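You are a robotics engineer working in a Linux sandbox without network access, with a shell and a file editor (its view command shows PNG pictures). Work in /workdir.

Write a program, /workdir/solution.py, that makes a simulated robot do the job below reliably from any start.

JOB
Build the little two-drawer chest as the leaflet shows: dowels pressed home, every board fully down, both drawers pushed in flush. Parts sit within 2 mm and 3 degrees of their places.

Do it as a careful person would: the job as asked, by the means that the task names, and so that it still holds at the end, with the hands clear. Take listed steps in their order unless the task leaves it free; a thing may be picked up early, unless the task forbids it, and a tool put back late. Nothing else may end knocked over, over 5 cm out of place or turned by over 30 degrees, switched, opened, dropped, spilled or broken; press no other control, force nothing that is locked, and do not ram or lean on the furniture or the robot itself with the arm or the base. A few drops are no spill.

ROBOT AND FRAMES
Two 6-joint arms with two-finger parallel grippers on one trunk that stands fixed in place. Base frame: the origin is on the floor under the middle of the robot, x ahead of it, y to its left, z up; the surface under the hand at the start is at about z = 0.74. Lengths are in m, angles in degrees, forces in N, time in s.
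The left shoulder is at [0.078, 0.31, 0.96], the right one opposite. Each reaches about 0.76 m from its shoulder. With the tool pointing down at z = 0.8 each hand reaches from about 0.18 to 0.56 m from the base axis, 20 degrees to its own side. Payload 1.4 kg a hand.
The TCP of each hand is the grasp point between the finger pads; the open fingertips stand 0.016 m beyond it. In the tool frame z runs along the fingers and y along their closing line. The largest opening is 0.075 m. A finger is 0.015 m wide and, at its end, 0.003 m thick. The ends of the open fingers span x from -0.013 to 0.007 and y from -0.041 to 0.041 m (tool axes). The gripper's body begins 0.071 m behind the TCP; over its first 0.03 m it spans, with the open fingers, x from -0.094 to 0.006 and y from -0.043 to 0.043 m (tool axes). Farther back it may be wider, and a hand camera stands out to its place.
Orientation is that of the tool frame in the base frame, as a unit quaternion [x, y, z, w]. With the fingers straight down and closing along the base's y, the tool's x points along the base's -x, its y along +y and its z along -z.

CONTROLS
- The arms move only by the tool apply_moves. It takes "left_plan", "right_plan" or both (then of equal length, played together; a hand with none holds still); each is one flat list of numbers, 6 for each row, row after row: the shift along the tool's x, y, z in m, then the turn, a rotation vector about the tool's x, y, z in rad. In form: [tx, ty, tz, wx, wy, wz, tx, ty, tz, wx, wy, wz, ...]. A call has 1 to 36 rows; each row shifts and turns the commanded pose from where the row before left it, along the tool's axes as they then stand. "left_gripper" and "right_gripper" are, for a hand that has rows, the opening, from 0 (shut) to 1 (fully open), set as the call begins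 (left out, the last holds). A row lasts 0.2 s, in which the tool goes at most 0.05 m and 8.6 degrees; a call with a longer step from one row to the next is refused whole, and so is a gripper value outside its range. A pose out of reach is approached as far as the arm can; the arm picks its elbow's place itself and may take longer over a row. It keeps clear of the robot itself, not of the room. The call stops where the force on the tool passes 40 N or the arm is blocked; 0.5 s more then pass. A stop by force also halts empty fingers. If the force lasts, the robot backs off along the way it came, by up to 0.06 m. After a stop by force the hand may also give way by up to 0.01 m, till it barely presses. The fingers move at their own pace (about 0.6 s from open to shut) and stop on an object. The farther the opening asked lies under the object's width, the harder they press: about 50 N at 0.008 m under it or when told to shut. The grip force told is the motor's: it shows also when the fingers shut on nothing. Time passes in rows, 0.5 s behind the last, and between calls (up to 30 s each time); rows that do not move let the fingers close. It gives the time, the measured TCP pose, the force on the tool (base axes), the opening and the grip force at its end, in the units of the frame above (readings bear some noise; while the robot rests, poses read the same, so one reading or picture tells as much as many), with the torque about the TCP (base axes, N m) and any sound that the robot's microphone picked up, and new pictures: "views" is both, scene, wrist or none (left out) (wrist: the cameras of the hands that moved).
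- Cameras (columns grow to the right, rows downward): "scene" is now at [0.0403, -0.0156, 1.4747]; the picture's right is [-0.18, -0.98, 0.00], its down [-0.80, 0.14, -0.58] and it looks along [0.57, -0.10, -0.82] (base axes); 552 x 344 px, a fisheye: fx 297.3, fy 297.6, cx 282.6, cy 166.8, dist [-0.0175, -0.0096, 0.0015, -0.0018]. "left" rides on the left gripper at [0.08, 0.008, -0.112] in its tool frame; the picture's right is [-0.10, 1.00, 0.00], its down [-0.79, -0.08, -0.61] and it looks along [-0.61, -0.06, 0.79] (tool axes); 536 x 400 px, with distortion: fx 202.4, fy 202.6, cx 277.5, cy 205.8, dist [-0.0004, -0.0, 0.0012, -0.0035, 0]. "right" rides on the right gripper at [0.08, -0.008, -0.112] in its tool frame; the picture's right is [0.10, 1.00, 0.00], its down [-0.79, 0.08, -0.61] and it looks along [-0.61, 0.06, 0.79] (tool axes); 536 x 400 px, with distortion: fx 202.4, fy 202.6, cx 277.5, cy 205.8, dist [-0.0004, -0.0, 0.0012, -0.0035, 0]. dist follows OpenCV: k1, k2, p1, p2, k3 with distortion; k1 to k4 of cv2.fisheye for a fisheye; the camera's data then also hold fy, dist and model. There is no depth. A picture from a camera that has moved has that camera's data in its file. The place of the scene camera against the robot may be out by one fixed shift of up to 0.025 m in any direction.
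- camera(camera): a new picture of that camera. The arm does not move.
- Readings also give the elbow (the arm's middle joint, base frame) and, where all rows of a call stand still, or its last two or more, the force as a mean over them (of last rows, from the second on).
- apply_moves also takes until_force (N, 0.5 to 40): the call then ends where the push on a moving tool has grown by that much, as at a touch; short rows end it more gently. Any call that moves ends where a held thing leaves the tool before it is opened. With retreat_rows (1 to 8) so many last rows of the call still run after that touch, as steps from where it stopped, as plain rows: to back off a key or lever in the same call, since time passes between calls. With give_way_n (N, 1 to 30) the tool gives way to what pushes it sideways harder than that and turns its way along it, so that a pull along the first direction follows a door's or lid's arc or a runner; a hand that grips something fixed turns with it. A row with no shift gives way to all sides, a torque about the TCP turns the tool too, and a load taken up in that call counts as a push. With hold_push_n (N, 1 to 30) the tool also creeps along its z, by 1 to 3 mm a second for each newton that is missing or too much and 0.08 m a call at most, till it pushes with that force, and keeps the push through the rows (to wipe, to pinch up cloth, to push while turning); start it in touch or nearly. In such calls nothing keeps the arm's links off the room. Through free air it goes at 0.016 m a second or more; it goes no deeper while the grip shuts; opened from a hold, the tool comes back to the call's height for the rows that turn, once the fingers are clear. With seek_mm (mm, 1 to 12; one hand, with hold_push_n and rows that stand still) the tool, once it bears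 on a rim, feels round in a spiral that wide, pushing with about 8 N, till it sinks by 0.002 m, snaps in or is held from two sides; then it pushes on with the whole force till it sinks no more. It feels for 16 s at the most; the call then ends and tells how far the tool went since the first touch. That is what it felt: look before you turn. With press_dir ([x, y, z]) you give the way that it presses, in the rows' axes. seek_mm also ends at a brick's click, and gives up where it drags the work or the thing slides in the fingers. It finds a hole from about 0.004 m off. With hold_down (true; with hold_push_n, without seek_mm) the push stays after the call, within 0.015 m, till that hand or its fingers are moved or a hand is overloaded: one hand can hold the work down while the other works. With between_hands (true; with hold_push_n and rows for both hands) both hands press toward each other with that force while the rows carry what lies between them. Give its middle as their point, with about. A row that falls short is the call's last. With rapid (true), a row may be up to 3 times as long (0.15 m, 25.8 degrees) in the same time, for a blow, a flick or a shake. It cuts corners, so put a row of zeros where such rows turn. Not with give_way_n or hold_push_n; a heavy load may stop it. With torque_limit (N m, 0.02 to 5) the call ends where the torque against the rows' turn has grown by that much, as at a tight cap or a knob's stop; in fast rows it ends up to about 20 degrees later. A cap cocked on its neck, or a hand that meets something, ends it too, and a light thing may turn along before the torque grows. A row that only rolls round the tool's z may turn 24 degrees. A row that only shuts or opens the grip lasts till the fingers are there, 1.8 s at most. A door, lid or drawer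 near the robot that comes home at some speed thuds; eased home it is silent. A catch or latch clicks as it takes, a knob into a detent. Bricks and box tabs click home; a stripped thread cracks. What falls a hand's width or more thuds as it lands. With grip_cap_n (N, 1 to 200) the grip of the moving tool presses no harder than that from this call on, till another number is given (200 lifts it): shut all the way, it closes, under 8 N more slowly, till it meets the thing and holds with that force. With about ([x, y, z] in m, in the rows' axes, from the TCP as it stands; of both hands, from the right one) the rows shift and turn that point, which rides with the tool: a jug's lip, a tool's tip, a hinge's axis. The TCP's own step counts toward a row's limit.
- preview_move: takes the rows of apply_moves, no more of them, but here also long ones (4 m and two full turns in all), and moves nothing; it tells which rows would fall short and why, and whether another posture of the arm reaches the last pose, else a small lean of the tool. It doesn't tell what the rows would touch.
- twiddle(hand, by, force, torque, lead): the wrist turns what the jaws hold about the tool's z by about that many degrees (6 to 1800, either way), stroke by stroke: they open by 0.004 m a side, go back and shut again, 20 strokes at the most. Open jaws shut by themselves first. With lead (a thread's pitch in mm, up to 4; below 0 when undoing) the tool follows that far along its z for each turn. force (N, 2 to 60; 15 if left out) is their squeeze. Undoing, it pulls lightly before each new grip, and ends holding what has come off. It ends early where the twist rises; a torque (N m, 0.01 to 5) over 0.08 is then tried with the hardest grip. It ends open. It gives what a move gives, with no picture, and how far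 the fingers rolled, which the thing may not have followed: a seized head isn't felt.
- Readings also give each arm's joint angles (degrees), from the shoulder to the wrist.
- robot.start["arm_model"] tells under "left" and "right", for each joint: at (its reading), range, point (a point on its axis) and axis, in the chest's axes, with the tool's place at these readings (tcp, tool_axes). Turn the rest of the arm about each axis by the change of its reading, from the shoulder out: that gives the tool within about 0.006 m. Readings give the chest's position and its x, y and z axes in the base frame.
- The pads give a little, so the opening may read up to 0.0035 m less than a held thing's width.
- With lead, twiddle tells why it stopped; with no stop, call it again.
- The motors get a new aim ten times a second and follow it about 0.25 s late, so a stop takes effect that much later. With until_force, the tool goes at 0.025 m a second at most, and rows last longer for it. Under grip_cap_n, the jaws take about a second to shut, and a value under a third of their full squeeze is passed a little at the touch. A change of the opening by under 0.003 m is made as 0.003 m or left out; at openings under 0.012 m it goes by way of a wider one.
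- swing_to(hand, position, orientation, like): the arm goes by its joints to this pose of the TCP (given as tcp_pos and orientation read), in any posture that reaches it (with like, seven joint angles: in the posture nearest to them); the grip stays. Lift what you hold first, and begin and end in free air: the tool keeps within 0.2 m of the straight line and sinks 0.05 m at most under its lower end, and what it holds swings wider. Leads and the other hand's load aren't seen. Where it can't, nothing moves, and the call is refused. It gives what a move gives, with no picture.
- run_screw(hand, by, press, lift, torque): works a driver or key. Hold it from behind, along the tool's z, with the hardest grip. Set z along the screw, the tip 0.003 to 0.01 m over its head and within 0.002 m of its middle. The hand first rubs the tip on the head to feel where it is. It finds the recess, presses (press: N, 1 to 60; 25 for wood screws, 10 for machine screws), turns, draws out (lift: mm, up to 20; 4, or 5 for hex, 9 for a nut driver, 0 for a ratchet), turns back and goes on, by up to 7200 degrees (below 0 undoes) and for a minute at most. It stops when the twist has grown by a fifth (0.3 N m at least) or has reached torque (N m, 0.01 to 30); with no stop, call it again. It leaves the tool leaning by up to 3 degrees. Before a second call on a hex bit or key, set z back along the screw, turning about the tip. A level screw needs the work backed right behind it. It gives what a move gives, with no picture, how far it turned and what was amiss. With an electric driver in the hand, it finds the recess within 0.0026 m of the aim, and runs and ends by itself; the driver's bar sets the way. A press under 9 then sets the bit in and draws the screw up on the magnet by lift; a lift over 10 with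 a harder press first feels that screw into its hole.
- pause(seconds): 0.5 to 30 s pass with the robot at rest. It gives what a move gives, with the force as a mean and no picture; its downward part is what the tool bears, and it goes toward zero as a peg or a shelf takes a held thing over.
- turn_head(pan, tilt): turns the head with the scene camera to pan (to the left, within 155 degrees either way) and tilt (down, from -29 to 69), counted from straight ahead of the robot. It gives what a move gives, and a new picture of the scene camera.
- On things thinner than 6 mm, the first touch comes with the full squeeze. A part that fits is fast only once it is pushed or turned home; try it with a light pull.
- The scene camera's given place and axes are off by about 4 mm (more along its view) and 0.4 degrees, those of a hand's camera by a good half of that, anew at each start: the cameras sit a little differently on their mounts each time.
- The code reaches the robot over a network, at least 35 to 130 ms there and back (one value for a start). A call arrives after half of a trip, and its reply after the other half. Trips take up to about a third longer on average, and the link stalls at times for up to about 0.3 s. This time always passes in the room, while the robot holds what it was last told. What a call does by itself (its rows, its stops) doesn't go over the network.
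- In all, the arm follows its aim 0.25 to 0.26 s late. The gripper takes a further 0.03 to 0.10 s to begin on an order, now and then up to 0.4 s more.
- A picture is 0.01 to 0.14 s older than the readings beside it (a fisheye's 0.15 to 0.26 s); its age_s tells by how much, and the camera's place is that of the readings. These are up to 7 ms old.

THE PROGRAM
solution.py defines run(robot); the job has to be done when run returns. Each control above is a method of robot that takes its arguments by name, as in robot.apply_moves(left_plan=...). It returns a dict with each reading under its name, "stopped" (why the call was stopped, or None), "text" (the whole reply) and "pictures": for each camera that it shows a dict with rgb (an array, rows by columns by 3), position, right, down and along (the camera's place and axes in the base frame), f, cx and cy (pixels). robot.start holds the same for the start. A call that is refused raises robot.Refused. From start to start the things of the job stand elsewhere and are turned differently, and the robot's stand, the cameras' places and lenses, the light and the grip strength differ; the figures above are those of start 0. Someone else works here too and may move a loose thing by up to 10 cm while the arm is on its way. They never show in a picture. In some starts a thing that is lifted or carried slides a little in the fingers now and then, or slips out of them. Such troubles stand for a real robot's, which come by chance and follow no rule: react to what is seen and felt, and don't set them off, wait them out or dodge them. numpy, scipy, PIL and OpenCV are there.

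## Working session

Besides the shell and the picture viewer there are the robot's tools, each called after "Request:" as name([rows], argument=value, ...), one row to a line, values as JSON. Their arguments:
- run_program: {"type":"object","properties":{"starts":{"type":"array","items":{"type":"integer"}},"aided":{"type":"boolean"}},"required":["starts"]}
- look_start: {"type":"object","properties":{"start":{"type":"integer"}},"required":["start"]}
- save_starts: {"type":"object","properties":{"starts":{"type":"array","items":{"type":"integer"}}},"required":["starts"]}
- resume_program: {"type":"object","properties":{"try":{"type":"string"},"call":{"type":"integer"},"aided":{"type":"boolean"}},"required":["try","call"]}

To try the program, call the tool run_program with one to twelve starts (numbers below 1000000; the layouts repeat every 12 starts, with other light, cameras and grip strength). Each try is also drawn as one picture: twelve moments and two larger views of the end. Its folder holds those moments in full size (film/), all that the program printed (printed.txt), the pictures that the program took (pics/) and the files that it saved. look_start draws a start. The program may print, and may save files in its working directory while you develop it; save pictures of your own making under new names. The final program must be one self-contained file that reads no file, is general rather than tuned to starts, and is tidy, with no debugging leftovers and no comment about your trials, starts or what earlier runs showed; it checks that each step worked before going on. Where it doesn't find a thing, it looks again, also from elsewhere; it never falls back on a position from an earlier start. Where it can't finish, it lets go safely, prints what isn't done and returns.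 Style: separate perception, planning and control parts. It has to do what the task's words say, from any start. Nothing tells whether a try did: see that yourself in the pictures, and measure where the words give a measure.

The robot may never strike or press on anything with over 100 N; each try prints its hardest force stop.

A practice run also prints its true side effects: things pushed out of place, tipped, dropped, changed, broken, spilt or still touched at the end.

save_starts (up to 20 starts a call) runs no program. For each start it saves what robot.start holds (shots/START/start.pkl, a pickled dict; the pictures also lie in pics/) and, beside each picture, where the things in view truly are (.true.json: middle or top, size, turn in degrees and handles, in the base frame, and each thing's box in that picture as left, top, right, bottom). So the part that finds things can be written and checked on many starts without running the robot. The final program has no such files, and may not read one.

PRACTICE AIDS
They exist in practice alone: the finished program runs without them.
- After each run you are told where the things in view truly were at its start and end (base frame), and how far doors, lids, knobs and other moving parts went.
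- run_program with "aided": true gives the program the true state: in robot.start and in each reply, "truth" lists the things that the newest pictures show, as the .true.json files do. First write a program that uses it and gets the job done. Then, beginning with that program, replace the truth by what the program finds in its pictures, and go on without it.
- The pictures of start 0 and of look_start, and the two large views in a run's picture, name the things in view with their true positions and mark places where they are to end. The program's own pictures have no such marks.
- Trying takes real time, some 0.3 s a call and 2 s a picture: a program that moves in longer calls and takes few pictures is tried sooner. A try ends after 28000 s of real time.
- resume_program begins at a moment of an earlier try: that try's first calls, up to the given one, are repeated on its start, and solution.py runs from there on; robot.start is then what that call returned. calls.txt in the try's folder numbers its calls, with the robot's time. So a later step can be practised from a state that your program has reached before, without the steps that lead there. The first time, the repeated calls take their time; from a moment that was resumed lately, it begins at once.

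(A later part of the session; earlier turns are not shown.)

View /workdir/tmp/a.png

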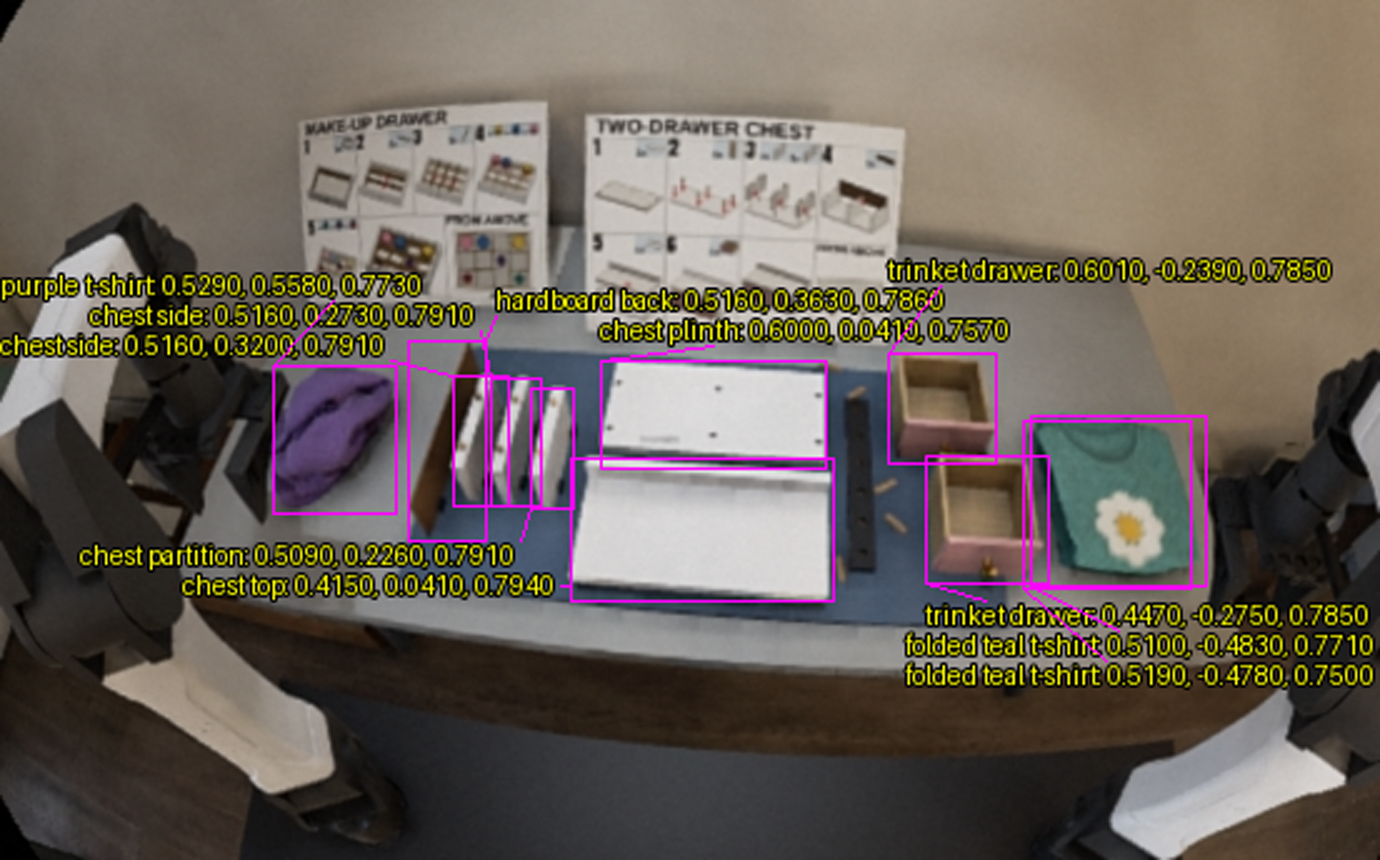

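```bash
mkdir -p /workdir/dev && cd /workdir/dev && cat > lib0.py <<'EOF'
import numpy as np, cv2, pickle, time, os
from scipy.spatial.transform import Rotation as Rot
np.set_printoptions(precision=4, suppress=True, linewidth=200)
def T_of(p, q):
    T=np.eye(4); T[:3,:3]=Rot.from_quat(q).as_matrix(); T[:3,3]=p; return T
def mk(p,R):
    T=np.eye(4); T[:3,:3]=R; T[:3,3]=p; return T
DOWN=np.diag([-1.,1,-1])
def rot(axis,deg):
    a=np.array({'x':[1,0,0],'y':[0,1,0],'z':[0,0,1]}[axis] if isinstance(axis,str) else axis,float)
    return Rot.from_rotvec(a/np.linalg.norm(a)*np.radians(deg)).as_matrix()
def ori(az,tilt,roll=0):
    return rot('z',az)@rot('y',-tilt)@DOWN@rot('z',roll)
def rows_between(A,B,step=0.04,turn=7.5):
    d=np.linalg.norm(B[:3,3]-A[:3,3]); w=Rot.from_matrix(A[:3,:3].T@B[:3,:3]).as_rotvec()
    n=max(1,int(np.ceil(max(d/step,np.degrees(np.linalg.norm(w))/turn))))
    out=[];R=A[:3,:3]
    for i in range(n):
        out.append(np.r_[R.T@(B[:3,3]-A[:3,3])/n,w/n]); R=R@Rot.from_rotvec(w/n).as_matrix()
    return out
class Bot:
    def __init__(s,robot):
        s.r=robot; s.last=robot.start; s.log=[('start',{},robot.start)]
        s.cmd={h:s.pose(h) for h in('left','right')}
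    def pose(s,h): return T_of(s.last[h+'_tcp_pos'],s.last[h+'_orientation'])
    def call(s,name,**k):
        r=getattr(s.r,name)(**k); s.log.append((name,k,r))
        if 'left_tcp_pos' in r: s.last=r
        return r
    def go(s,h,p,R,step=0.04,turn=7.5,pad=0,**k):
        B=mk(p,R); rows=rows_between(s.cmd[h],B,step,turn)+[np.zeros(6)]*pad
        r=s.call('apply_moves',**{h+'_plan':[float(v) for v in np.concatenate(rows)]},**k)
        s.cmd[h]=B; P=s.pose(h)
        print(h,'t',r['t'],'cmd',np.array(p),'err mm',((P[:3,3]-B[:3,3])*1000).round(1),'deg',np.degrees(Rot.from_matrix(P[:3,:3]@R.T).as_rotvec()).round(1),'F',r[h+'_wrist_force'],'q',r[h+'_joint angles'],'w',r[h+'_width'],'stop',r['stopped'])
        return r
    def save(s): pickle.dump(s.log,open('log.pkl','wb'))
EOF
cat > e1.py <<'EOF'
def run(robot):
    b=Bot(robot)
    print(os.getcwd(), os.listdir('.'), os.path.exists('/workdir/dev'))
    print(robot.start.get('truth'))
    try:
        r=b.go('right',[0.45,-0.15,0.95],ori(20,0),views='wrist'); print(r['text']); print(list(r.keys()))
        r=b.go('right',[0.45,-0.15,0.95],ori(20,0))
        r=b.go('right',[0.45,-0.15,0.95],ori(20,0))
        r=b.go('right',[0.60,-0.08,0.93],ori(20,20),views='wrist')
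        r=b.go('right',[0.68,-0.02,0.90],ori(20,35),views='wrist')
        r=b.go('right',[0.62,-0.08,0.86],ori(20,25),views='both')
        r=b.go('right',[0.50,-0.17,0.95],ori(20,0))
        r=b.go('right',[0.50,-0.17,0.85],ori(0,0),views='wrist')
        r=b.go('right',[0.50,-0.17,0.95],ori(0,0))
        r=b.go('right',[0.35,-0.4,0.97],ori(0,0))
        r=b.go('left',[0.45,0.27,0.95],ori(0,0),views='wrist')
        r=b.go('left',[0.50,0.27,0.88],ori(0,0),views='both')
        r=b.go('left',[0.53,0.27,0.88],ori(0,0,80),views='both')
        r=b.go('left',[0.50,0.27,0.97],ori(0,0,0))
        r=b.go('left',[0.66,0.1,0.97],ori(-15,35,0),views='wrist')
        r=b.go('left',[0.70,0.1,0.95],ori(-15,35,0),views='wrist')
        r=b.call('turn_head',pan=10,tilt=35); print(r['text'])
        print(b.call('preview_move',left_plan=[0,0,0.1,0,0,0,0,0,0.1,0,0,0]))
    finally: b.save()
EOF
cat lib0.py e1.py > ../solution.py
```

```text
(no output)
```

Request:
run_program(starts=[0], aided=true)

```text
start 0: the program ran to its end; ended at 23 s after 18 calls; force stops 0; side effects: none; picture: runs/003_start0/film.png
truly, at the start (base frame, m): chest plinth middle [0.62, 0.015, 0.757], turned -90.0 degrees; chest side middle [0.535, 0.294, 0.791], turned -90.0 degrees; chest partition middle [0.528, 0.2, 0.791], turned -90.0 degrees; chest side middle [0.535, 0.247, 0.791], turned -90.0 degrees; hardboard back middle [0.535, 0.337, 0.786], turned 0.0 degrees; chest top middle [0.435, 0.015, 0.794], turned -90.0 degrees; trinket drawer middle [0.451, -0.265, 0.785], turned -90.0 degrees; trinket drawer middle [0.623, -0.265, 0.785], turned -90.0 degrees; fluted dowel middle [0.51, -0.143, 0.753], turned 88.0 degrees; fluted dowel middle [0.46, -0.189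, 0.753], turned 73.0 degrees; fluted dowel middle [0.709, -0.187, 0.753], turned 15.0 degrees; fluted dowel middle [0.67, -0.186, 0.753], turned -4.0 degrees; fluted dowel middle [0.737, -0.126, 0.744], turned 5.0 degrees; fluted dowel middle [0.534, -0.136, 0.753], turned 57.0 degrees; blue work board middle [0.535, 0.015, 0.757], turned -90.0 degrees; purple t-shirt middle [0.579, 0.557, 0.773], its own corners (two of the hem, then the upper outer ends) [[0.601, 0.501, 0.741], [0.554, 0.551, 0.741], [0.59, 0.663, 0.744], [0.615, 0.585, 0.741]], the middle of its top edge [0.609, 0.57, 0.802], 18% lying open
truly, at the end (base frame, m): chest plinth middle [0.62, 0.015, 0.757], turned -90.0 degrees; chest side middle [0.535, 0.294, 0.791], turned -90.0 degrees; chest partition middle [0.528, 0.2, 0.791], turned -90.0 degrees; chest side middle [0.535, 0.247, 0.791], turned -90.0 degrees; hardboard back middle [0.535, 0.337, 0.786], turned 0.0 degrees; chest top middle [0.435, 0.015, 0.794], turned -90.0 degrees; trinket drawer middle [0.451, -0.265, 0.785], turned -90.0 degrees; trinket drawer middle [0.623, -0.265, 0.785], turned -90.0 degrees; fluted dowel middle [0.51, -0.143, 0.753], turned 88.0 degrees; fluted dowel middle [0.46, -0.189, 0.753], turned 73.0 degrees; fluted dowel middle [0.709, -0.187, 0.753], turned 15.0 degrees; fluted dowel middle [0.67, -0.186, 0.753], turned -4.0 degrees; fluted dowel middle [0.737, -0.126, 0.744], turned 5.0 degrees; fluted dowel middle [0.534, -0.136, 0.753], turned 57.0 degrees; blue work board middle [0.535, 0.015, 0.757], turned -90.0 degrees; chest leaflet middle [0.865, -0.006, 0.873], turned -91.0 degrees
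6 m and 0.0 degrees; no clear posture reaches the last pose from here; it does with the tool turned by [-11.0, -25.0, 12.0] degrees about the base axes)', 'truth': [{'name': 'chest plinth', 'centre': [0.62, 0.015, 0.757], 'size': [0.27, 0.135, 0.017], 'yaw': -90.0, 'tilt': 0, 'foot_top_z': [0.749, 0.766]}, {'name': 'chest side', 'centre': [0.535, 0.294, 0.791], 'size': [0.015, 0.135, 0.084], 'yaw': -90.0, 'tilt': 0, 'foot_top_z': [0.749, 0.833]}, {'name': 'chest partition', 'centre': [0.528, 0.2, 0.791], 'size': [0.015, 0.122, 0.084], 'yaw': -90.0, 'tilt': 0, 'foot_top_z': [0.749, 0.833]}, {'name': 'chest side', 'centre': [0.535, 0.247, 0.791], 'size': [0.015, 0.135, 0.084], 'yaw': -90.0, 'tilt': 0, 'foot_top_z': [0.749, 0.833]}, {'name': 'chest top', 'centre': [0.435, 0.015, 0.794], 'size': [0.27, 0.135, 0.041], 'yaw': -90.0, 'tilt': 0, 'foot_top_z': [0.774, 0.815]}, {'name': 'trinket drawer', 'centre': [0.451, -0.265, 0.785], 'size': [0.111, 0.139, 0.073], 'yaw': -90.0, 'tilt': 0, 'foot_top_z': [0.749, 0.822]}, {'name': 'trinket drawer', 'centre': [0.623, -0.265, 0.785], 'size': [0.111, 0.139, 0.073], 'yaw': -90.0, 'tilt': 0, 'foot_top_z': [0.749, 0.822]}, {'name': 'fluted dowel', 'centre': [0.51, -0.143, 0.753], 'size': [0.008, 0.008, 0.03], 'yaw': 88.0, 'tilt': 90, 'foot_top_z': [0.749, 0.757]}, {'name': 'fluted dowel', 'centre': [0.46, -0.189, 0.753], 'size': [0.008, 0.008, 0.03], 'yaw': 73.0, 'tilt': 90, 'foot_top_z': [0.749, 0.757]}, {'name': 'fluted dowel', 'centre': [0.709, -0.187, 0.753], 'size': [0.008, 0.008, 0.03], 'yaw': 15.0, 'tilt': 90, 'foot_top_z': [0.749, 0.757]}, {'name': 'fluted dowel', 'centre': [0.67, -0.186, 0.753], 'size': [0.008, 0.008, 0.03], 'yaw': -4.0, 'tilt': 90, 'foot_top_z': [0.749, 0.757]}, {'name': 'fluted dowel', 'centre': [0.737, -0.126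, 0.744], 'size': [0.008, 0.008, 0.03], 'yaw': 5.0, 'tilt': 90, 'foot_top_z': [0.74, 0.748]}, {'name': 'fluted dowel', 'centre': [0.534, -0.136, 0.753], 'size': [0.008, 0.008, 0.03], 'yaw': 57.0, 'tilt': 90, 'foot_top_z': [0.749, 0.757]}, {'name': 'blue work board', 'centre': [0.535, 0.015, 0.757], 'size': [0.7, 0.36, 0.034], 'yaw': -90.0, 'tilt': 0, 'foot_top_z': [0.74, 0.774]}, {'name': 'chest leaflet', 'centre': [0.865, -0.006, 0.873], 'size': [0.42, 0.193, 0.265], 'yaw': -91.0, 'tilt': 0, 'foot_top_z': [0.74, 1.005]}, {'name': 'folded teal t-shirt', 'centre': [0.56, -0.483, 0.771], 'size': [0.215, 0.244, 0.021], 'yaw': -89.0, 'tilt': 0, 'foot_top_z': [0.761, 0.781]}], 'pictures': {}}
```

```bash
cd /workdir; ls -R runs/003_start0 | head -80; cut -c1-900 runs/003_start0/printed.txt | grep -v "^\[{" ; cat runs/003_start0/calls.txt | cut -c1-200
```

```text
runs/003_start0:
calls.txt
film
film.png
log.pkl
pics
printed.txt
solution.py

runs/003_start0/film:
00_0s.png
01_6s.png
02_6s.png
03_12s.png
04_12s.png
05_15s.png
06_15s.png
07_18s.png
08_18s.png
09_23s.png
10_23s.png
11_23s.png

runs/003_start0/pics:
000_left.json
000_left.png
000_right.json
000_right.png
000_scene.json
000_scene.png
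001_right.json
001_right.png
004_right.json
004_right.png
005_right.json
005_right.png
006_right.json
006_right.png
006_scene.json
006_scene.png
008_right.json
008_right.png
012_left.json
012_left.png
013_left.json
013_left.png
013_scene.json
013_scene.png
014_left.json
014_left.png
014_scene.json
014_scene.png
016_left.json
016_left.png
017_left.json
017_left.png
018_scene.json
018_scene.png
/workdir/runs/003_start0 ['.link', 'solution.py', 'printed.txt', 'pics'] True
right t 1.4 cmd [ 0.45 -0.15  0.95] err mm [16.3  8.  -2.9] deg [ 2.2 -4.3 -1.2] F [-3.7, -2.2, -2.4] q [20.9, 46.9, 0.0, 45.5, 82.8, 89.6, 2.0] w 0.0749 stop None
t: 1.4
left_tcp_pos: [0.2712, 0.4407, 0.9701]
left_orientation: [-0.004, 1.0, 0.002, -0.004]
left_wrist_force: [0.1, 0.4, -0.9]
left_ft_torque: [-0.03, 0.0, 0.03]
left_width: 0.0749
left_grasp_force: 0.1
left_joint angles: [-28.7, 4.6, 0.0, 102.1, 73.6, 90.4, -28.2]
left_elbow: [0.0959, 0.3198, 1.223]
right_tcp_pos: [0.4663, -0.142, 0.9471]
right_orientation: [-0.163, 0.986, 0.012, 0.04]
right_wrist_force: [-3.7, -2.2, -2.4]
right_ft_torque: [0.1, -0.28, 0.01]
right_width: 0.0749
right_grasp_force: 0.0
right_joint angles: [20.9, 46.9, 0.0, 45.5, 82.8, 89.6, 2.0]
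right_elbow: [0.2589, -0.2241, 1.1402]
right joints allow a turn about the tool's z of: [120.0, -120.0]
chest position: [0.0, 0.0001, 0.96]
chest axes: [[1.0, 0.0, 0.0], [0.0, 1.0, 0.0], [0.0, 0.0, 1.0]]
head pan, tilt: [-10.2, 54.6]
['stopped', 'text', 't', 'left_tcp_pos', 'left_orientation', 'left_wrist_force', 'left_ft_torque', 'left_width', 'left_grasp_force', 'left_joint angles', 'left_elbow', 'right_tcp_pos', 'right_orientation', 'right_wrist_force', 'right_ft_torque', 'right_width', 'right_grasp_force', 'right_joint angles', 'right_elbow', "right joints allow a turn about the tool's z of", 'chest position', 'chest axes', 'head pan, tilt', 'truth', 'pictures']
right t 2.1 cmd [ 0.45 -0.15  0.95] err mm [18.5  8.3 -1.4] deg [ 2.2 -4.7 -0.5] F [-6.5, -2.7, -3.6] q [20.9, 47.0, 0.0, 44.9, 82.9, 89.6, 1.4] w 0.0749 stop None
right t 2.9 cmd [ 0.45 -0.15  0.95] err mm [18.5  8.3 -1.4] deg [ 2.2 -4.7 -0.5] F [-6.3, -2.4, -2.3] q [20.9, 47.0, 0.0, 44.9, 82.9, 89.6, 1.4] w 0.0749 stop None
right t 3.6 cmd [ 0.6  -0.08  0.93] err mm [-109.8  -52.    15.3] deg [-3.4 10.8 -0.3] F [-4.6, -2.1, -2.9] q [21.1, 50.8, 0.0, 38.7, 81.8, 89.7, 1.4] w 0.0749 stop None
right t 4.8 cmd [ 0.68 -0.02  0.9 ] err mm [-150.8  -67.5   -8.3] deg [-6.2 17.4  0.7] F [-2.9, -1.0, -0.1] q [24.3, 55.6, 0.0, 42.3, 65.5, 90.7, 3.6] w 0.0749 stop None
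right t 6.0 cmd [ 0.62 -0.08  0.86] err mm [-155.   -70.1   12.1] deg [-6.4 16.7 -0.8] F [3.6, 1.6, 0.1] q [20.4, 42.1, 0.0, 70.7, 60.1, 90.5, 1.1] w 0.0749 stop None
right t 7.4 cmd [ 0.5  -0.17  0.95] err mm [-71.5 -19.9  -6.9] deg [-1.1  3.2 -0.6] F [-0.1, 0.1, -1.7] q [17.0, 40.5, 0.0, 58.9, 84.1, 90.2, -2.4] w 0.0749 stop None
right t 8.5 cmd [ 0.5  -0.17  0.85] err mm [-102.3  -30.4    4.3] deg [-2.2  7.8  1.5] F [-0.7, -0.2, 0.7] q [14.9, 39.5, 0.0, 82.1, 66.4, 90.2, 13.4] w 0.0749 stop None
right t 9.8 cmd [ 0.5  -0.17  0.95] err mm [-71.1 -21.5  -2.8] deg [-1.1  2.7  0.2] F [-4.3, -0.9, -2.5] q [14.9, 39.5, 0.0, 59.4, 84.0, 90.3, 14.7] w 0.0749 stop None
right t 11.7 cmd [ 0.35 -0.4   0.97] err mm [-78.3 -23.4  24.4] deg [-2.3  6.  -1.7] F [2.5, -1.5, 0.9] q [-23.5, 6.8, 0.0, 95.5, 82.4, 94.4, -21.6] w 0.0749 stop None
left t 13.7 cmd [0.45 0.27 0.95] err mm [4.2 0.7 0. ] deg [-0.3 -1.1 -0.8] F [-3.1, 0.5, 0.5] q [3.8, 38.1, 0.0, 60.4, 80.3, 89.8, 3.0] w 0.0749 stop None
left t 14.9 cmd [0.5  0.27 0.88] err mm [-1.3 -0.7  1.8] deg [-0.2  0.2 -0.1] F [-5.2, 0.4, -1.6] q [3.6, 53.6, 0.0, 48.9, 77.6, 89.8, 3.5] w 0.0749 stop None
left t 17.6 cmd [0.53 0.27 0.88] err mm [-3.1  0.4 -2.3] deg [-0.1  0.7  1.8] F [4.1, -0.6, -0.9] q [8.6, 53.3, 0.0, 50.3, 76.9, 89.7, -69.6] w 0.0749 stop None
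left t 19.2 cmd [0.5  0.27 0.97] err mm [ 29.8  -2.  -54.4] deg [  0.9  -3.7 -48.4] F [-6.4, 0.8, -1.5] q [7.3, 57.0, 0.0, 34.5, 84.9, 89.8, -41.1] w 0.0749 stop None
left t 21.0 cmd [0.66 0.1  0.97] err mm [-165.9  -56.1  -60.3] deg [  1.3   1.6 -47.7] F [4.6, -2.6, 0.5] q [27.0, 35.9, 0.0, 75.8, 40.5, 71.5, -31.1] w 0.0749 stop None
left t 22.1 cmd [0.7  0.1  0.95] err mm [-172.1  -92.   -51.9] deg [  0.1  -1.3 -48. ] F [-5.6, 3.6, -0.7] q [28.6, 45.6, 0.0, 63.4, 39.8, 71.3, -29.4] w 0.0749 stop None
t: 23.3
left_tcp_pos: [0.5279, 0.0078, 0.8978]
left_orientation: [0.498, 0.811, -0.155, 0.266]
left_wrist_force: [-4.6, 2.9, 0.0]
left_ft_torque: [-0.06, -0.06, -0.02]
left_width: 0.0749
left_grasp_force: 0.1
left_joint angles: [28.6, 45.8, 0.0, 63.1, 40.0, 71.3, -29.3]
left_elbow: [0.244, 0.2, 1.144]
right_tcp_pos: [0.2706, -0.4252, 0.9943]
right_orientation: [0.005, 0.998, -0.02, -0.052]
right_wrist_force: [1.6, -0.5, -0.8]
right_ft_torque: [-0.01, -0.02, -0.02]
right_width: 0.0749
right_grasp_force: 0.1
right_joint angles: [-23.7, 6.7, 0.0, 95.6, 82.4, 94.4, -23.0]
right_elbow: [0.1059, -0.32, 1.222]
chest position: [0.0, 0.0001, 0.96]
chest axes: [[1.0, 0.0, 0.0], [0.0, 1.0, 0.0], [0.0, 0.0, 1.0]]
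head pan, tilt: [9.9, 35.1]
{'stopped': None, 'text': 'left hand would fall short: row 2 (row 2: the arm is stretched; short by 0.046 m and 0.0 degrees; no clear posture reaches the last pose from here; it does with the tool turned by [-11.0, -25.0, 12.0] degrees about the base axes)', 'left hand would fall short': 'row 2 (row 2: the arm is stretched; short by 0.046 m and 0.0 degrees; no clear posture reaches the last pose from here; it does with the tool turned by [-11.0, -25.0, 12.0] degrees about the base axes)', 'truth': [{'name': 'chest plinth', 'centre': [0.62, 0.015, 0.757], 'size': [0.27, 0.135, 0.017], 'yaw': -90.0, 'tilt': 0, 'foot_top_z': [0.749, 0.766]}, {'name': 'chest side', 'centre': [0.535, 0.294, 0.791], 'size': [0.015, 0.135, 0.084], 'yaw': -90.0, 'tilt': 0, 'foot_top_z': [0.749, 0.833]}, {'name': 'chest partition', 'centre': [0.528, 0.2, 0.791], 'size': [0.015, 0.122, 0.084], 'yaw': -90.0, 'tilt'
1 1.4 s apply_moves
2 2.1 s apply_moves
3 2.9 s apply_moves
4 3.6 s apply_moves
5 4.8 s apply_moves
6 6.0 s apply_moves
7 7.4 s apply_moves
8 8.5 s apply_moves
9 9.8 s apply_moves
10 11.7 s apply_moves
11 13.7 s apply_moves
12 14.9 s apply_moves
13 17.6 s apply_moves
14 19.2 s apply_moves
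15 21.0 s apply_moves
16 22.1 s apply_moves
17 23.3 s turn_head
18 23.4 s preview_move
```

```bash
cd /workdir; cat > dev/mont.py <<'EOF'
import sys,cv2,numpy as np
# usage: mont.py out scale cols files...   (hand pictures are turned upright)
out,sc,cols=sys.argv[1],float(sys.argv[2]),int(sys.argv[3])
ims=[]
for f in sys.argv[4:]:
    im=cv2.imread(f)
    if ('left' in f.split('/')[-1] or 'right' in f.split('/')[-1]): im=im[::-1,::-1]
    im=cv2.resize(im,None,fx=sc,fy=sc,interpolation=cv2.INTER_CUBIC if sc>1 else cv2.INTER_AREA)
    cv2.putText(im,f.split('/')[-1][:-4],(5,15),0,0.5,(0,255,255),1); ims.append(im)
H=max(i.shape[0] for i in ims);W=max(i.shape[1] for i in ims)
ims=[cv2.copyMakeBorder(i,0,H-i.shape[0],0,W-i.shape[1],0) for i in ims]
while len(ims)%cols: ims.append(np.zeros_like(ims[0]))
cv2.imwrite(out,np.vstack([np.hstack(ims[r:r+cols]) for r in range(0,len(ims),cols)]))
EOF
P=runs/003_start0/pics; python3 dev/mont.py tmp/a.png 1.5 2 $P/005_right.png $P/013_left.png $P/014_left.png $P/017_left.png; python3 dev/mont.py tmp/b.png 1.5 2 $P/006_scene.png $P/013_scene.png $P/014_scene.png $P/018_scene.png
```

```text
(no output)
```

View /workdir/tmp/a.png

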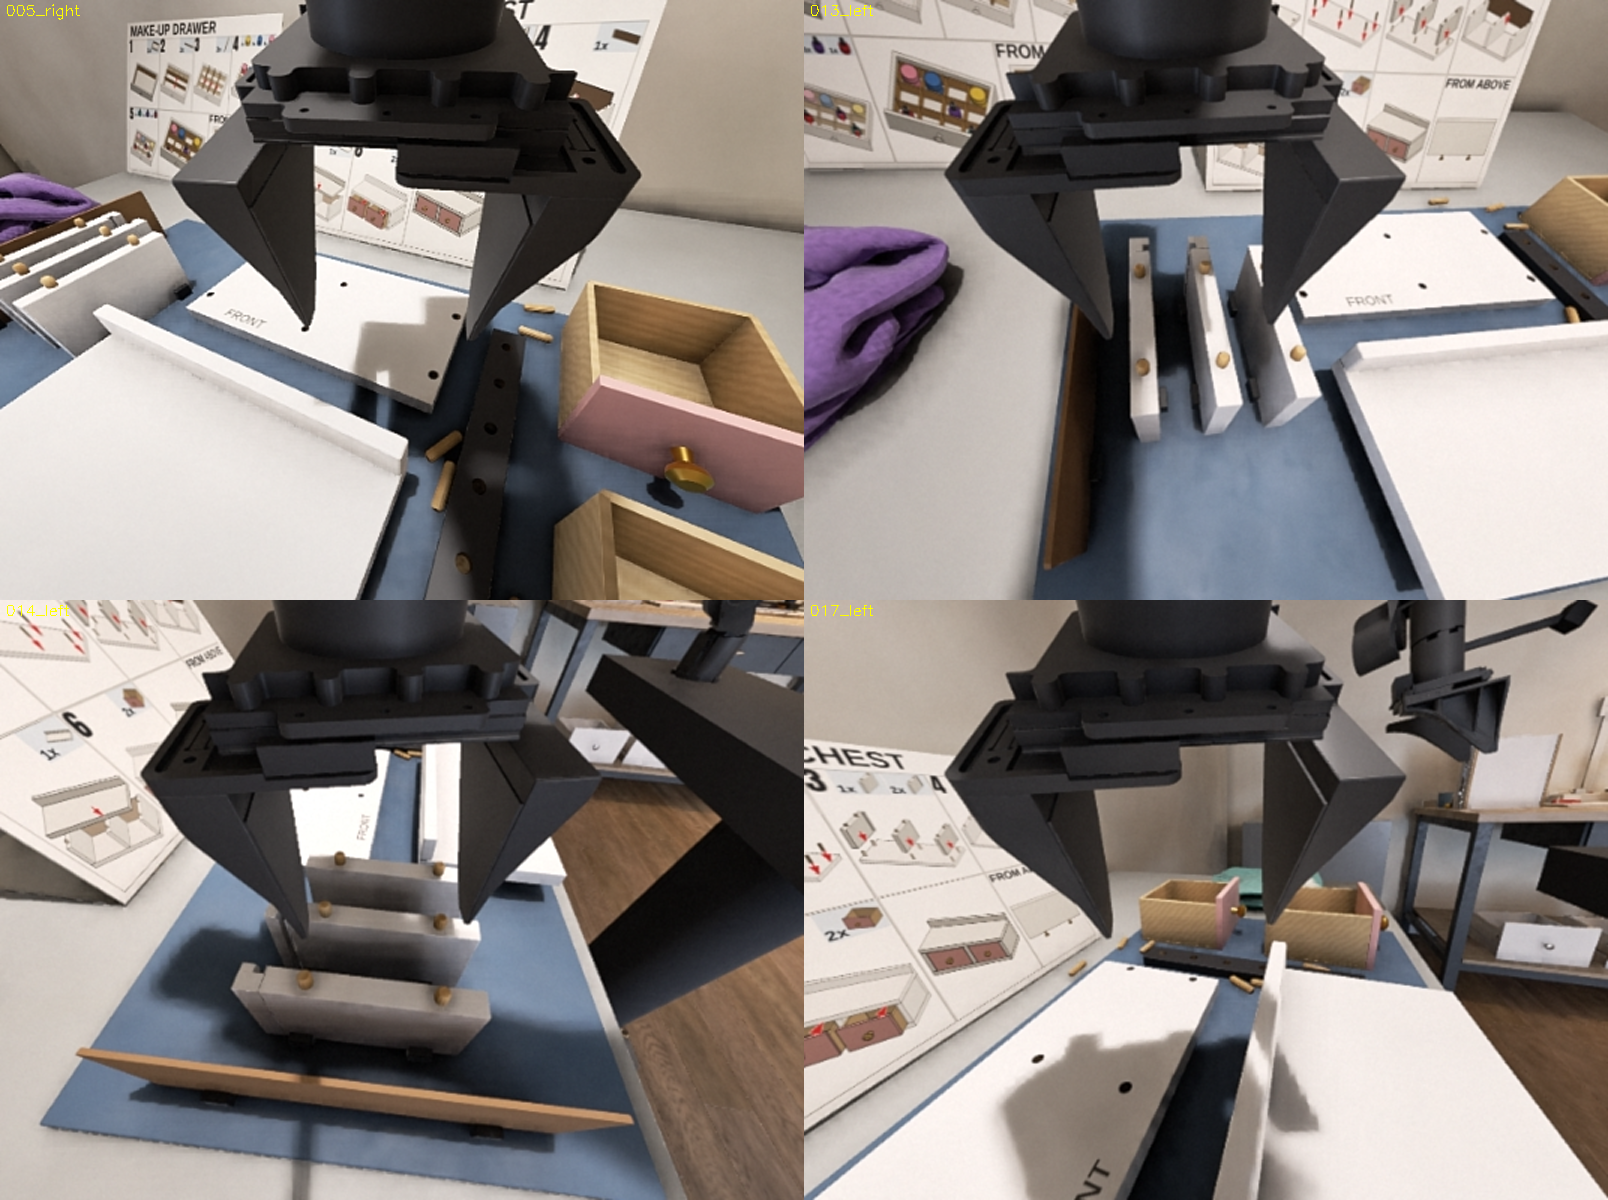

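View /workdir/tmp/b.png

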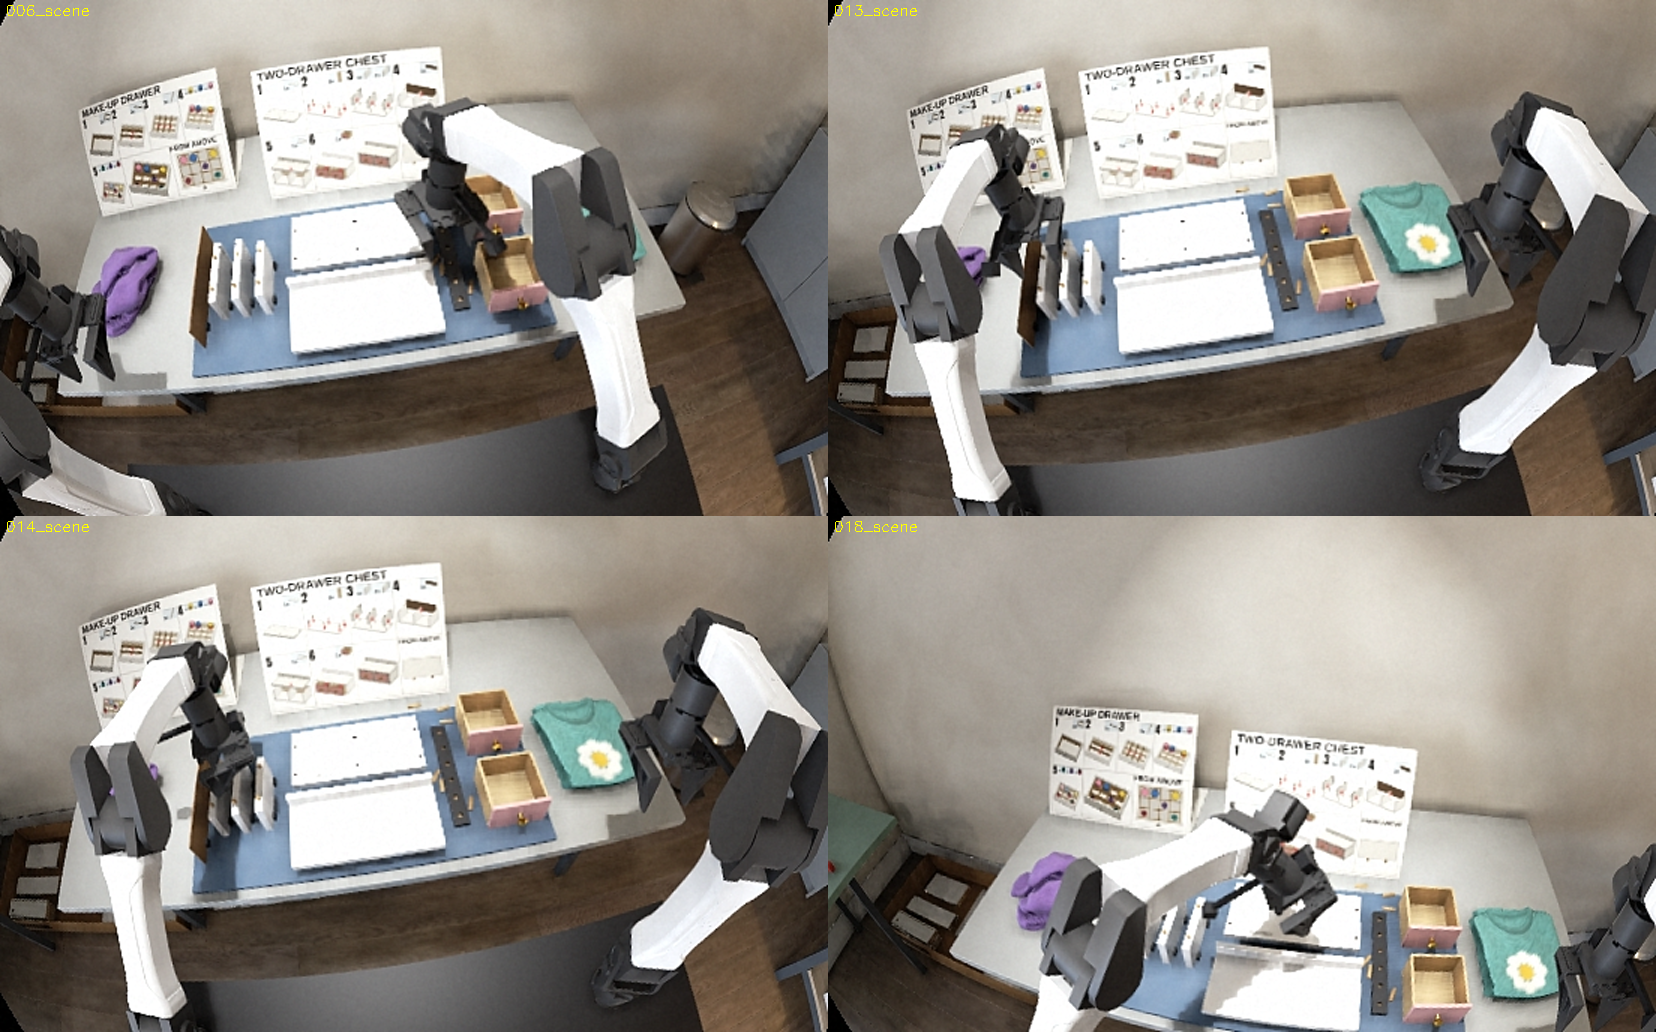

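```bash
cd /workdir/dev; cat > fitkin.py <<'EOF'
import pickle,numpy as np
from scipy.spatial.transform import Rotation as Rot
from scipy.optimize import least_squares
np.set_printoptions(precision=5,suppress=True,linewidth=200)
def Rz(a): c,s=np.cos(a),np.sin(a); return np.array([[c,-s,0],[s,c,0],[0,0,1]])
def Ry(a): c,s=np.cos(a),np.sin(a); return np.array([[c,0,s],[0,1,0],[-s,0,c]])
def Rx(a): c,s=np.cos(a),np.sin(a); return np.array([[1,0,0],[0,c,-s],[0,s,c]])
def fk(q,h,P):
    sg=-1 if h=='left' else 1
    q=np.radians([q[0],q[1],q[3],q[4],q[5],q[6]])
    L1,L2,a2,L4,L6,ox,oy,r0=P
    R=Rz(sg*q[0]); p=np.array([0.06,-sg*0.3,0.96])+R@[r0,0,0]
    R=R@Ry(q[1]); p=p+R@[0,0,L1]
    R=R@Ry(q[2]); p=p+R@Ry(-a2)@[0,0,L2]
    R=R@Ry(q[3]); p=p+R@[0,0,L4]
    R=R@Rx(sg*(q[4]-np.pi/2))@Rz(sg*q[5]); p=p+R@[ox,oy,L6]
    return p,R
D=[]
for i in range(12): D.append(pickle.load(open(f'../shots/{i}/start.pkl','rb')))
D+=[r for n,k,r in pickle.load(open('../runs/003_start0/log.pkl','rb')) if 'left_tcp_pos' in r]
def res(P):
    o=[]
    for r in D:
        for h in('left','right'):
            p,R=fk(r[h+'_joint angles'],h,P)
            o+=list(p-r[h+'_tcp_pos'])+list(0.2*Rot.from_matrix(R.T@Rot.from_quat(r[h+'_orientation']).as_matrix()).as_rotvec())
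    return np.array(o)
s=least_squares(res,[0.264,0.2523,0.24,0.0743,0.165,0.0443,0,0.02]); print(s.x,np.abs(s.fun).max(),s.fun.std())
print(s.fun.reshape(-1,6)[-6:])
EOF
python3 fitkin.py
```

```text
[ 0.264    0.25311  0.23982  0.07479  0.16544  0.04405 -0.00006  0.01913] 0.0005599285996307361 0.0002095389571080221
[[-0.00032  0.00032  0.00018  0.00008 -0.00024 -0.00006]
 [-0.00018  0.0002  -0.00004  0.0004  -0.00032 -0.00013]
 [-0.00023 -0.00013 -0.00042  0.00001 -0.00026  0.00001]
 [-0.00018  0.0002  -0.00004  0.0004  -0.00032 -0.00013]
 [-0.00004 -0.0001  -0.00049 -0.00012 -0.00018 -0.00011]
 [-0.00008  0.00012 -0.00004  0.0004  -0.00032  0.00022]]
```

```bash
cd /workdir/dev; cat > kin.py <<'EOF'
L1,L2,A2,L4,L6,OX,R0=0.264,0.2531,0.2398,0.0748,0.1654,0.0441,0.0191
def Rz(a): c,s=np.cos(a),np.sin(a); return np.array([[c,-s,0],[s,c,0],[0,0,1]])
def Ry(a): c,s=np.cos(a),np.sin(a); return np.array([[c,0,s],[0,1,0],[-s,0,c]])
def Rx(a): c,s=np.cos(a),np.sin(a); return np.array([[1,0,0],[0,c,-s],[0,s,c]])
BASE={'left':np.array([0.06,0.3,0.96]),'right':np.array([0.06,-0.3,0.96])}
def qread(r,h):
    q=r[h+'_joint angles']; sg=-1 if h=='left' else 1
    return np.radians([sg*q[0],q[1],q[3],q[4],sg*(q[5]-90),sg*q[6]])
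def fk(q,h):
    R=Rz(q[0]); p=BASE[h]+R@[R0,0,0]
    R=R@Ry(q[1]); p=p+R@[0,0,L1]
    R=R@Ry(q[2]); p=p+R@Ry(-A2)@[0,0,L2]
    R=R@Ry(q[3]); p=p+R@[0,0,L4]
    R=R@Rx(q[4])@Rz(q[5]); p=p+R@[OX,0,L6]
    return mk(p,R)
def ik(T,h):
    R=T[:3,:3]; W=T[:3,3]-R@[OX,0,L6]-BASE[h]
    q0=np.arctan2(W[1],W[0]); M=Rz(-q0)@R
    q4=-np.arcsin(np.clip(M[1,2],-1,1)); ph=np.arctan2(M[0,2],M[2,2])%(2*np.pi)
    q5=np.arctan2(M[1,0],M[1,1])
    r=np.hypot(W[0],W[1])-R0-L4*np.sin(ph); z=W[2]-L4*np.cos(ph)
    c=(r*r+z*z-L1*L1-L2*L2)/(2*L1*L2)
    if abs(c)>1: return None
    e=np.arccos(c); q1=np.arctan2(r,z)-np.arctan2(L2*np.sin(e),L1+L2*np.cos(e))
    q2=e+A2
    return np.array([q0,q1,q2,ph-q1-q2,q4,q5])
QLO=np.radians([-140,-80,26,-82,-82,-112]); QHI=np.radians([140,112,168,82,82,112])
def ok(q): return q is not None and (q>=QLO).all() and (q<=QHI).all()
EOF
cat lib0.py kin.py > /tmp/t.py; cat >> /tmp/t.py <<'EOF'
q=np.radians([10,40,70,50,20,30]); print(np.degrees(ik(fk(q,'left'),'left')))
# reach as a function of tilt and direction of camera
for z in (0.78,0.83,0.86):
  print('z',z)
  for tilt in (0,10,20,25,30,35,40,45,50,60,75,90):
    s='tilt %d: '%tilt
    for roll in (0,90,180):
        best=(0,0);
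        for az in range(-180,180,5):
            R=ori(az,tilt,roll)
            for r in np.arange(0.80,0.3,-0.005):
                if r<=best[0]: break
                if ok(ik(mk([0.06+r,0.3,z],R),'left')): best=(r,az); break
        s+=' roll%d r=%.3f az=%d'%(roll,*best)
    print(s)
EOF
python3 /tmp/t.py
```

```text
[10. 40. 70. 50. 20. 30.]
z 0.78
tilt 0:  roll0 r=0.545 az=-115 roll90 r=0.545 az=-155 roll180 r=0.545 az=-65
tilt 10:  roll0 r=0.525 az=-110 roll90 r=0.585 az=-25 roll180 r=0.560 az=-65
tilt 20:  roll0 r=0.570 az=-5 roll90 r=0.620 az=-20 roll180 r=0.570 az=-65
tilt 25:  roll0 r=0.590 az=-10 roll90 r=0.640 az=-25 roll180 r=0.590 az=-60
tilt 30:  roll0 r=0.610 az=-10 roll90 r=0.660 az=-25 roll180 r=0.595 az=-60
tilt 35:  roll0 r=0.630 az=-10 roll90 r=0.675 az=-25 roll180 r=0.600 az=-60
tilt 40:  roll0 r=0.650 az=-10 roll90 r=0.690 az=-25 roll180 r=0.600 az=-60
tilt 45:  roll0 r=0.670 az=-5 roll90 r=0.705 az=-25 roll180 r=0.590 az=-65
tilt 50:  roll0 r=0.685 az=-10 roll90 r=0.720 az=-25 roll180 r=0.590 az=-65
tilt 60:  roll0 r=0.715 az=-10 roll90 r=0.740 az=-25 roll180 r=0.595 az=-65
tilt 75:  roll0 r=0.745 az=-10 roll90 r=0.755 az=-20 roll180 r=0.565 az=-70
tilt 90:  roll0 r=0.755 az=0 roll90 r=0.745 az=-20 roll180 r=0.000 az=0
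z 0.83
tilt 0:  roll0 r=0.535 az=-115 roll90 r=0.535 az=-155 roll180 r=0.535 az=-65
tilt 10:  roll0 r=0.520 az=-85 roll90 r=0.575 az=-25 roll180 r=0.550 az=-65
tilt 20:  roll0 r=0.560 az=-15 roll90 r=0.615 az=-20 roll180 r=0.570 az=-60
tilt 25:  roll0 r=0.580 az=-15 roll90 r=0.635 az=-25 roll180 r=0.585 az=-60
tilt 30:  roll0 r=0.605 az=0 roll90 r=0.655 az=-25 roll180 r=0.590 az=-60
tilt 35:  roll0 r=0.625 az=-5 roll90 r=0.670 az=-25 roll180 r=0.595 az=-60
tilt 40:  roll0 r=0.645 az=-10 roll90 r=0.690 az=-25 roll180 r=0.600 az=-60
tilt 45:  roll0 r=0.665 az=-5 roll90 r=0.705 az=-25 roll180 r=0.590 az=-65
tilt 50:  roll0 r=0.685 az=-5 roll90 r=0.720 az=-25 roll180 r=0.595 az=-65
tilt 60:  roll0 r=0.715 az=-10 roll90 r=0.745 az=-20 roll180 r=0.600 az=-65
tilt 75:  roll0 r=0.750 az=-10 roll90 r=0.765 az=-20 roll180 r=0.575 az=-70
tilt 90:  roll0 r=0.765 az=-5 roll90 r=0.760 az=-20 roll180 r=0.000 az=0
z 0.86
tilt 0:  roll0 r=0.525 az=-115 roll90 r=0.525 az=-155 roll180 r=0.525 az=-65
tilt 10:  roll0 r=0.510 az=-75 roll90 r=0.570 az=-25 roll180 r=0.545 az=-65
tilt 20:  roll0 r=0.550 az=-25 roll90 r=0.605 az=-20 roll180 r=0.570 az=-60
tilt 25:  roll0 r=0.575 az=-10 roll90 r=0.630 az=-25 roll180 r=0.580 az=-60
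tilt 30:  roll0 r=0.595 az=-15 roll90 r=0.650 az=-20 roll180 r=0.585 az=-60
tilt 35:  roll0 r=0.620 az=0 roll90 r=0.665 az=-25 roll180 r=0.595 az=-60
tilt 40:  roll0 r=0.640 az=-5 roll90 r=0.685 az=-25 roll180 r=0.600 az=-60
tilt 45:  roll0 r=0.660 az=-5 roll90 r=0.700 az=-25 roll180 r=0.585 az=-65
tilt 50:  roll0 r=0.680 az=-5 roll90 r=0.720 az=-20 roll180 r=0.590 az=-65
tilt 60:  roll0 r=0.715 az=-5 roll90 r=0.745 az=-20 roll180 r=0.600 az=-65
tilt 75:  roll0 r=0.750 az=-10 roll90 r=0.765 az=-25 roll180 r=0.580 az=-70
tilt 90:  roll0 r=0.770 az=0 roll90 r=0.765 az=-25 roll180 r=0.000 az=0
```

```bash
cd /workdir/dev; cat > bot1.py <<'EOF'
def delta(A,B):
    return np.r_[A[:3,:3].T@(B[:3,3]-A[:3,3]),Rot.from_matrix(A[:3,:3].T@B[:3,:3]).as_rotvec()]
def jpath(A,B,h,step=0.04,turn=7.5):
    qa,qb=ik(A,h),ik(B,h)
    assert qa is not None and ok(qb),('unreachable',B[:3,3],None if qb is None else np.degrees(qb))
    for n in range(1,200):
        P=[A]+[fk(qa+(qb-qa)*(i+1)/n,h) for i in range(n)]
        D=np.array([delta(P[i],P[i+1]) for i in range(n)])
        if np.linalg.norm(D[:,:3],axis=1).max()<=step and np.degrees(np.linalg.norm(D[:,3:],axis=1)).max()<=turn: return list(D)
def jgo(s,h,p,R,step=0.04,turn=7.5,pad=0,**k):
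    B=mk(p,R); rows=jpath(s.cmd[h],B,h,step,turn)+[np.zeros(6)]*pad
    while len(rows)>36:
        s.call('apply_moves',**{h+'_plan':[float(v) for v in np.concatenate(rows[:30])]}); rows=rows[30:]
    r=s.call('apply_moves',**{h+'_plan':[float(v) for v in np.concatenate(rows)]},**k)
    s.cmd[h]=B; s.rep(h,r); return r
def rep(s,h,r):
    P=s.pose(h);B=s.cmd[h]
    qc=ik(B,h)
    print(len(s.log)-1,h[0],'t',r['t'],'cmd',B[:3,3],'err',((P[:3,3]-B[:3,3])*1000).round(1),'dq',None if qc is None else np.degrees(qread(r,h)-qc).round(1),'F',r[h+'_wrist_force'],'w',r[h+'_width'],r['stopped'] or '',[ (k,v) for k,v in r.items() if k not in s.r.start and k not in('truth',) and 'allow a turn' not in k] or '')
def lgo(s,h,p,R=None,step=0.04,turn=7.5,pad=0,**k):
    B=mk(p,s.cmd[h][:3,:3] if R is None else R); rows=rows_between(s.cmd[h],B,step,turn)+[np.zeros(6)]*pad
    r=s.call('apply_moves',**{h+'_plan':[float(v) for v in np.concatenate(rows)]},**k)
    s.cmd[h]=B; s.rep(h,r); return r
def rel(s,h,d,**k): return s.lgo(h,s.cmd[h][:3,3]+np.array(d),**k)
Bot.jgo=jgo;Bot.rep=rep;Bot.lgo=lgo;Bot.rel=rel
EOF
cat > e2.py <<'EOF'
def run(robot):
    b=Bot(robot)
    try:
        b.jgo('right',[0.60,-0.12,1.0],ori(20,50))
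        b.jgo('right',[0.745,-0.10,1.0],ori(10,75),views='wrist')
        b.jgo('right',[0.74,0.0,1.0],ori(10,75),views='wrist')
        b.jgo('right',[0.55,-0.2,1.0],ori(10,45))
        b.jgo('left',[0.6,0.2,1.0],ori(-10,50))
        b.jgo('left',[0.745,0.1,1.0],ori(-10,75),views='wrist')
        b.jgo('left',[0.74,0.1,0.94],ori(-10,75),views='wrist')
        b.jgo('left',[0.5,0.35,1.0],ori(0,40))
        h='right'
        b.jgo(h,[0.62,-0.10,0.88],ori(20,35),views='wrist')
        b.jgo(h,[0.62,-0.10,0.82],ori(20,35),views='wrist',right_gripper=0)
        print('small steps')
        for d in np.eye(3):
            for s in [1]*6+[-1]*6:
                b.rel(h,d*s*0.001)
        b.rel(h,[0,0,0],views='wrist')
        b.rel(h,[0,0,-0.06],step=0.005,until_force=8,views='wrist')
        print(b.last['text'])
        b.cmd[h]=b.pose(h)
        b.rel(h,[0,0,0])
        b.rel(h,[0,0,0])
        b.rel(h,[0,0,0.03],views='wrist')
    finally: b.save()
EOF
cat lib0.py kin.py bot1.py e2.py > ../solution.py
```

```text
(no output)
```

Request:
run_program(starts=[0], aided=true)

```text
start 0: the program crashed; ended at 4 s after 2 calls; force stops 0; side effects: none; picture: runs/004_start0/film.png
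truly, at the start (base frame, m): chest plinth middle [0.62, 0.015, 0.757], turned -90.0 degrees; chest side middle [0.535, 0.294, 0.791], turned -90.0 degrees; chest partition middle [0.528, 0.2, 0.791], turned -90.0 degrees; chest side middle [0.535, 0.247, 0.791], turned -90.0 degrees; hardboard back middle [0.535, 0.337, 0.786], turned 0.0 degrees; chest top middle [0.435, 0.015, 0.794], turned -90.0 degrees; trinket drawer middle [0.451, -0.265, 0.785], turned -90.0 degrees; trinket drawer middle [0.623, -0.265, 0.785], turned -90.0 degrees; fluted dowel middle [0.51, -0.143, 0.753], turned 88.0 degrees; fluted dowel middle [0.46, -0.189, 0.753], turned 73.0 degrees; fluted dowel middle [0.709, -0.187, 0.753], turned 15.0 degrees; fluted dowel middle [0.67, -0.186, 0.753], turned -4.0 degrees; fluted dowel middle [0.737, -0.126, 0.744], turned 5.0 degrees; fluted dowel middle [0.534, -0.136, 0.753], turned 57.0 degrees; blue work board middle [0.535, 0.015, 0.757], turned -90.0 degrees; purple t-shirt middle [0.579, 0.557, 0.773], its own corners (two of the hem, then the upper outer ends) [[0.601, 0.501, 0.741], [0.554, 0.551, 0.741], [0.59, 0.663, 0.744], [0.615, 0.585, 0.741]], the middle of its top edge [0.609, 0.57, 0.802], 18% lying open
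truly, at the end (base frame, m): chest plinth middle [0.62, 0.015, 0.757], turned -90.0 degrees; chest side middle [0.535, 0.294, 0.791], turned -90.0 degrees; chest partition middle [0.528, 0.2, 0.791], turned -90.0 degrees; chest side middle [0.535, 0.247, 0.791], turned -90.0 degrees; hardboard back middle [0.535, 0.337, 0.786], turned 0.0 degrees; chest top middle [0.435, 0.015, 0.794], turned -90.0 degrees; trinket drawer middle [0.451, -0.265, 0.785], turned -90.0 degrees; trinket drawer middle [0.623, -0.265, 0.785], turned -90.0 degrees; fluted dowel middle [0.737, -0.126, 0.744], turned 5.0 degrees; chest leaflet middle [0.865, -0.006, 0.873], turned -91.0 degrees; blue work board middle [0.535, 0.015, 0.757], turned -90.0 degrees; purple t-shirt middle [0.579, 0.557, 0.773], its own corners (two of the hem, then the upper outer ends) [[0.601, 0.501, 0.741], [0.554, 0.551, 0.741], [0.59, 0.663, 0.744], [0.615, 0.585, 0.741]], the middle of its top edge [0.609, 0.57, 0.802], 18% lying open
1 r t 2.2 cmd [ 0.6  -0.12  1.  ] err [-6.1 -2.9 -1.5] dq [-0.  -0.6  0.6  1.4  0.7  0.9] F [-4.8, -2.4, -1.3] w 0.0749  
2 r t 3.7 cmd [ 0.745 -0.1    1.   ] err [-3.8  1.  -3.5] dq [ 0.1 -0.2 -0.3  2.  -0.5 -0.4] F [-5.7, -1.2, -0.3] w 0.0749  
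Traceback (most recent call last):
  File "solution.py", line 95, in run
    b.jgo('right',[0.74,0.0,1.0],ori(10,75),views='wrist')
    ~~~~~^^^^^^^^^^^^^^^^^^^^^^^^^^^^^^^^^^^^^^^^^^^^^^^^^
  File "solution.py", line 75, in jgo
    B=mk(p,R); rows=jpath(s.cmd[h],B,h,step,turn)+[np.zeros(6)]*pad
                    ~~~~~^^^^^^^^^^^^^^^^^^^^^^^^
  File "solution.py", line 69, in jpath
    assert qa is not None and ok(qb),('unreachable',B[:3,3],None if qb is None else np.degrees(qb))
           ^^^^^^^^^^^^^^^^^^^^^^^^^
AssertionError: ('unreachable', array([0.74, 0.  , 1.  ]), None)
```

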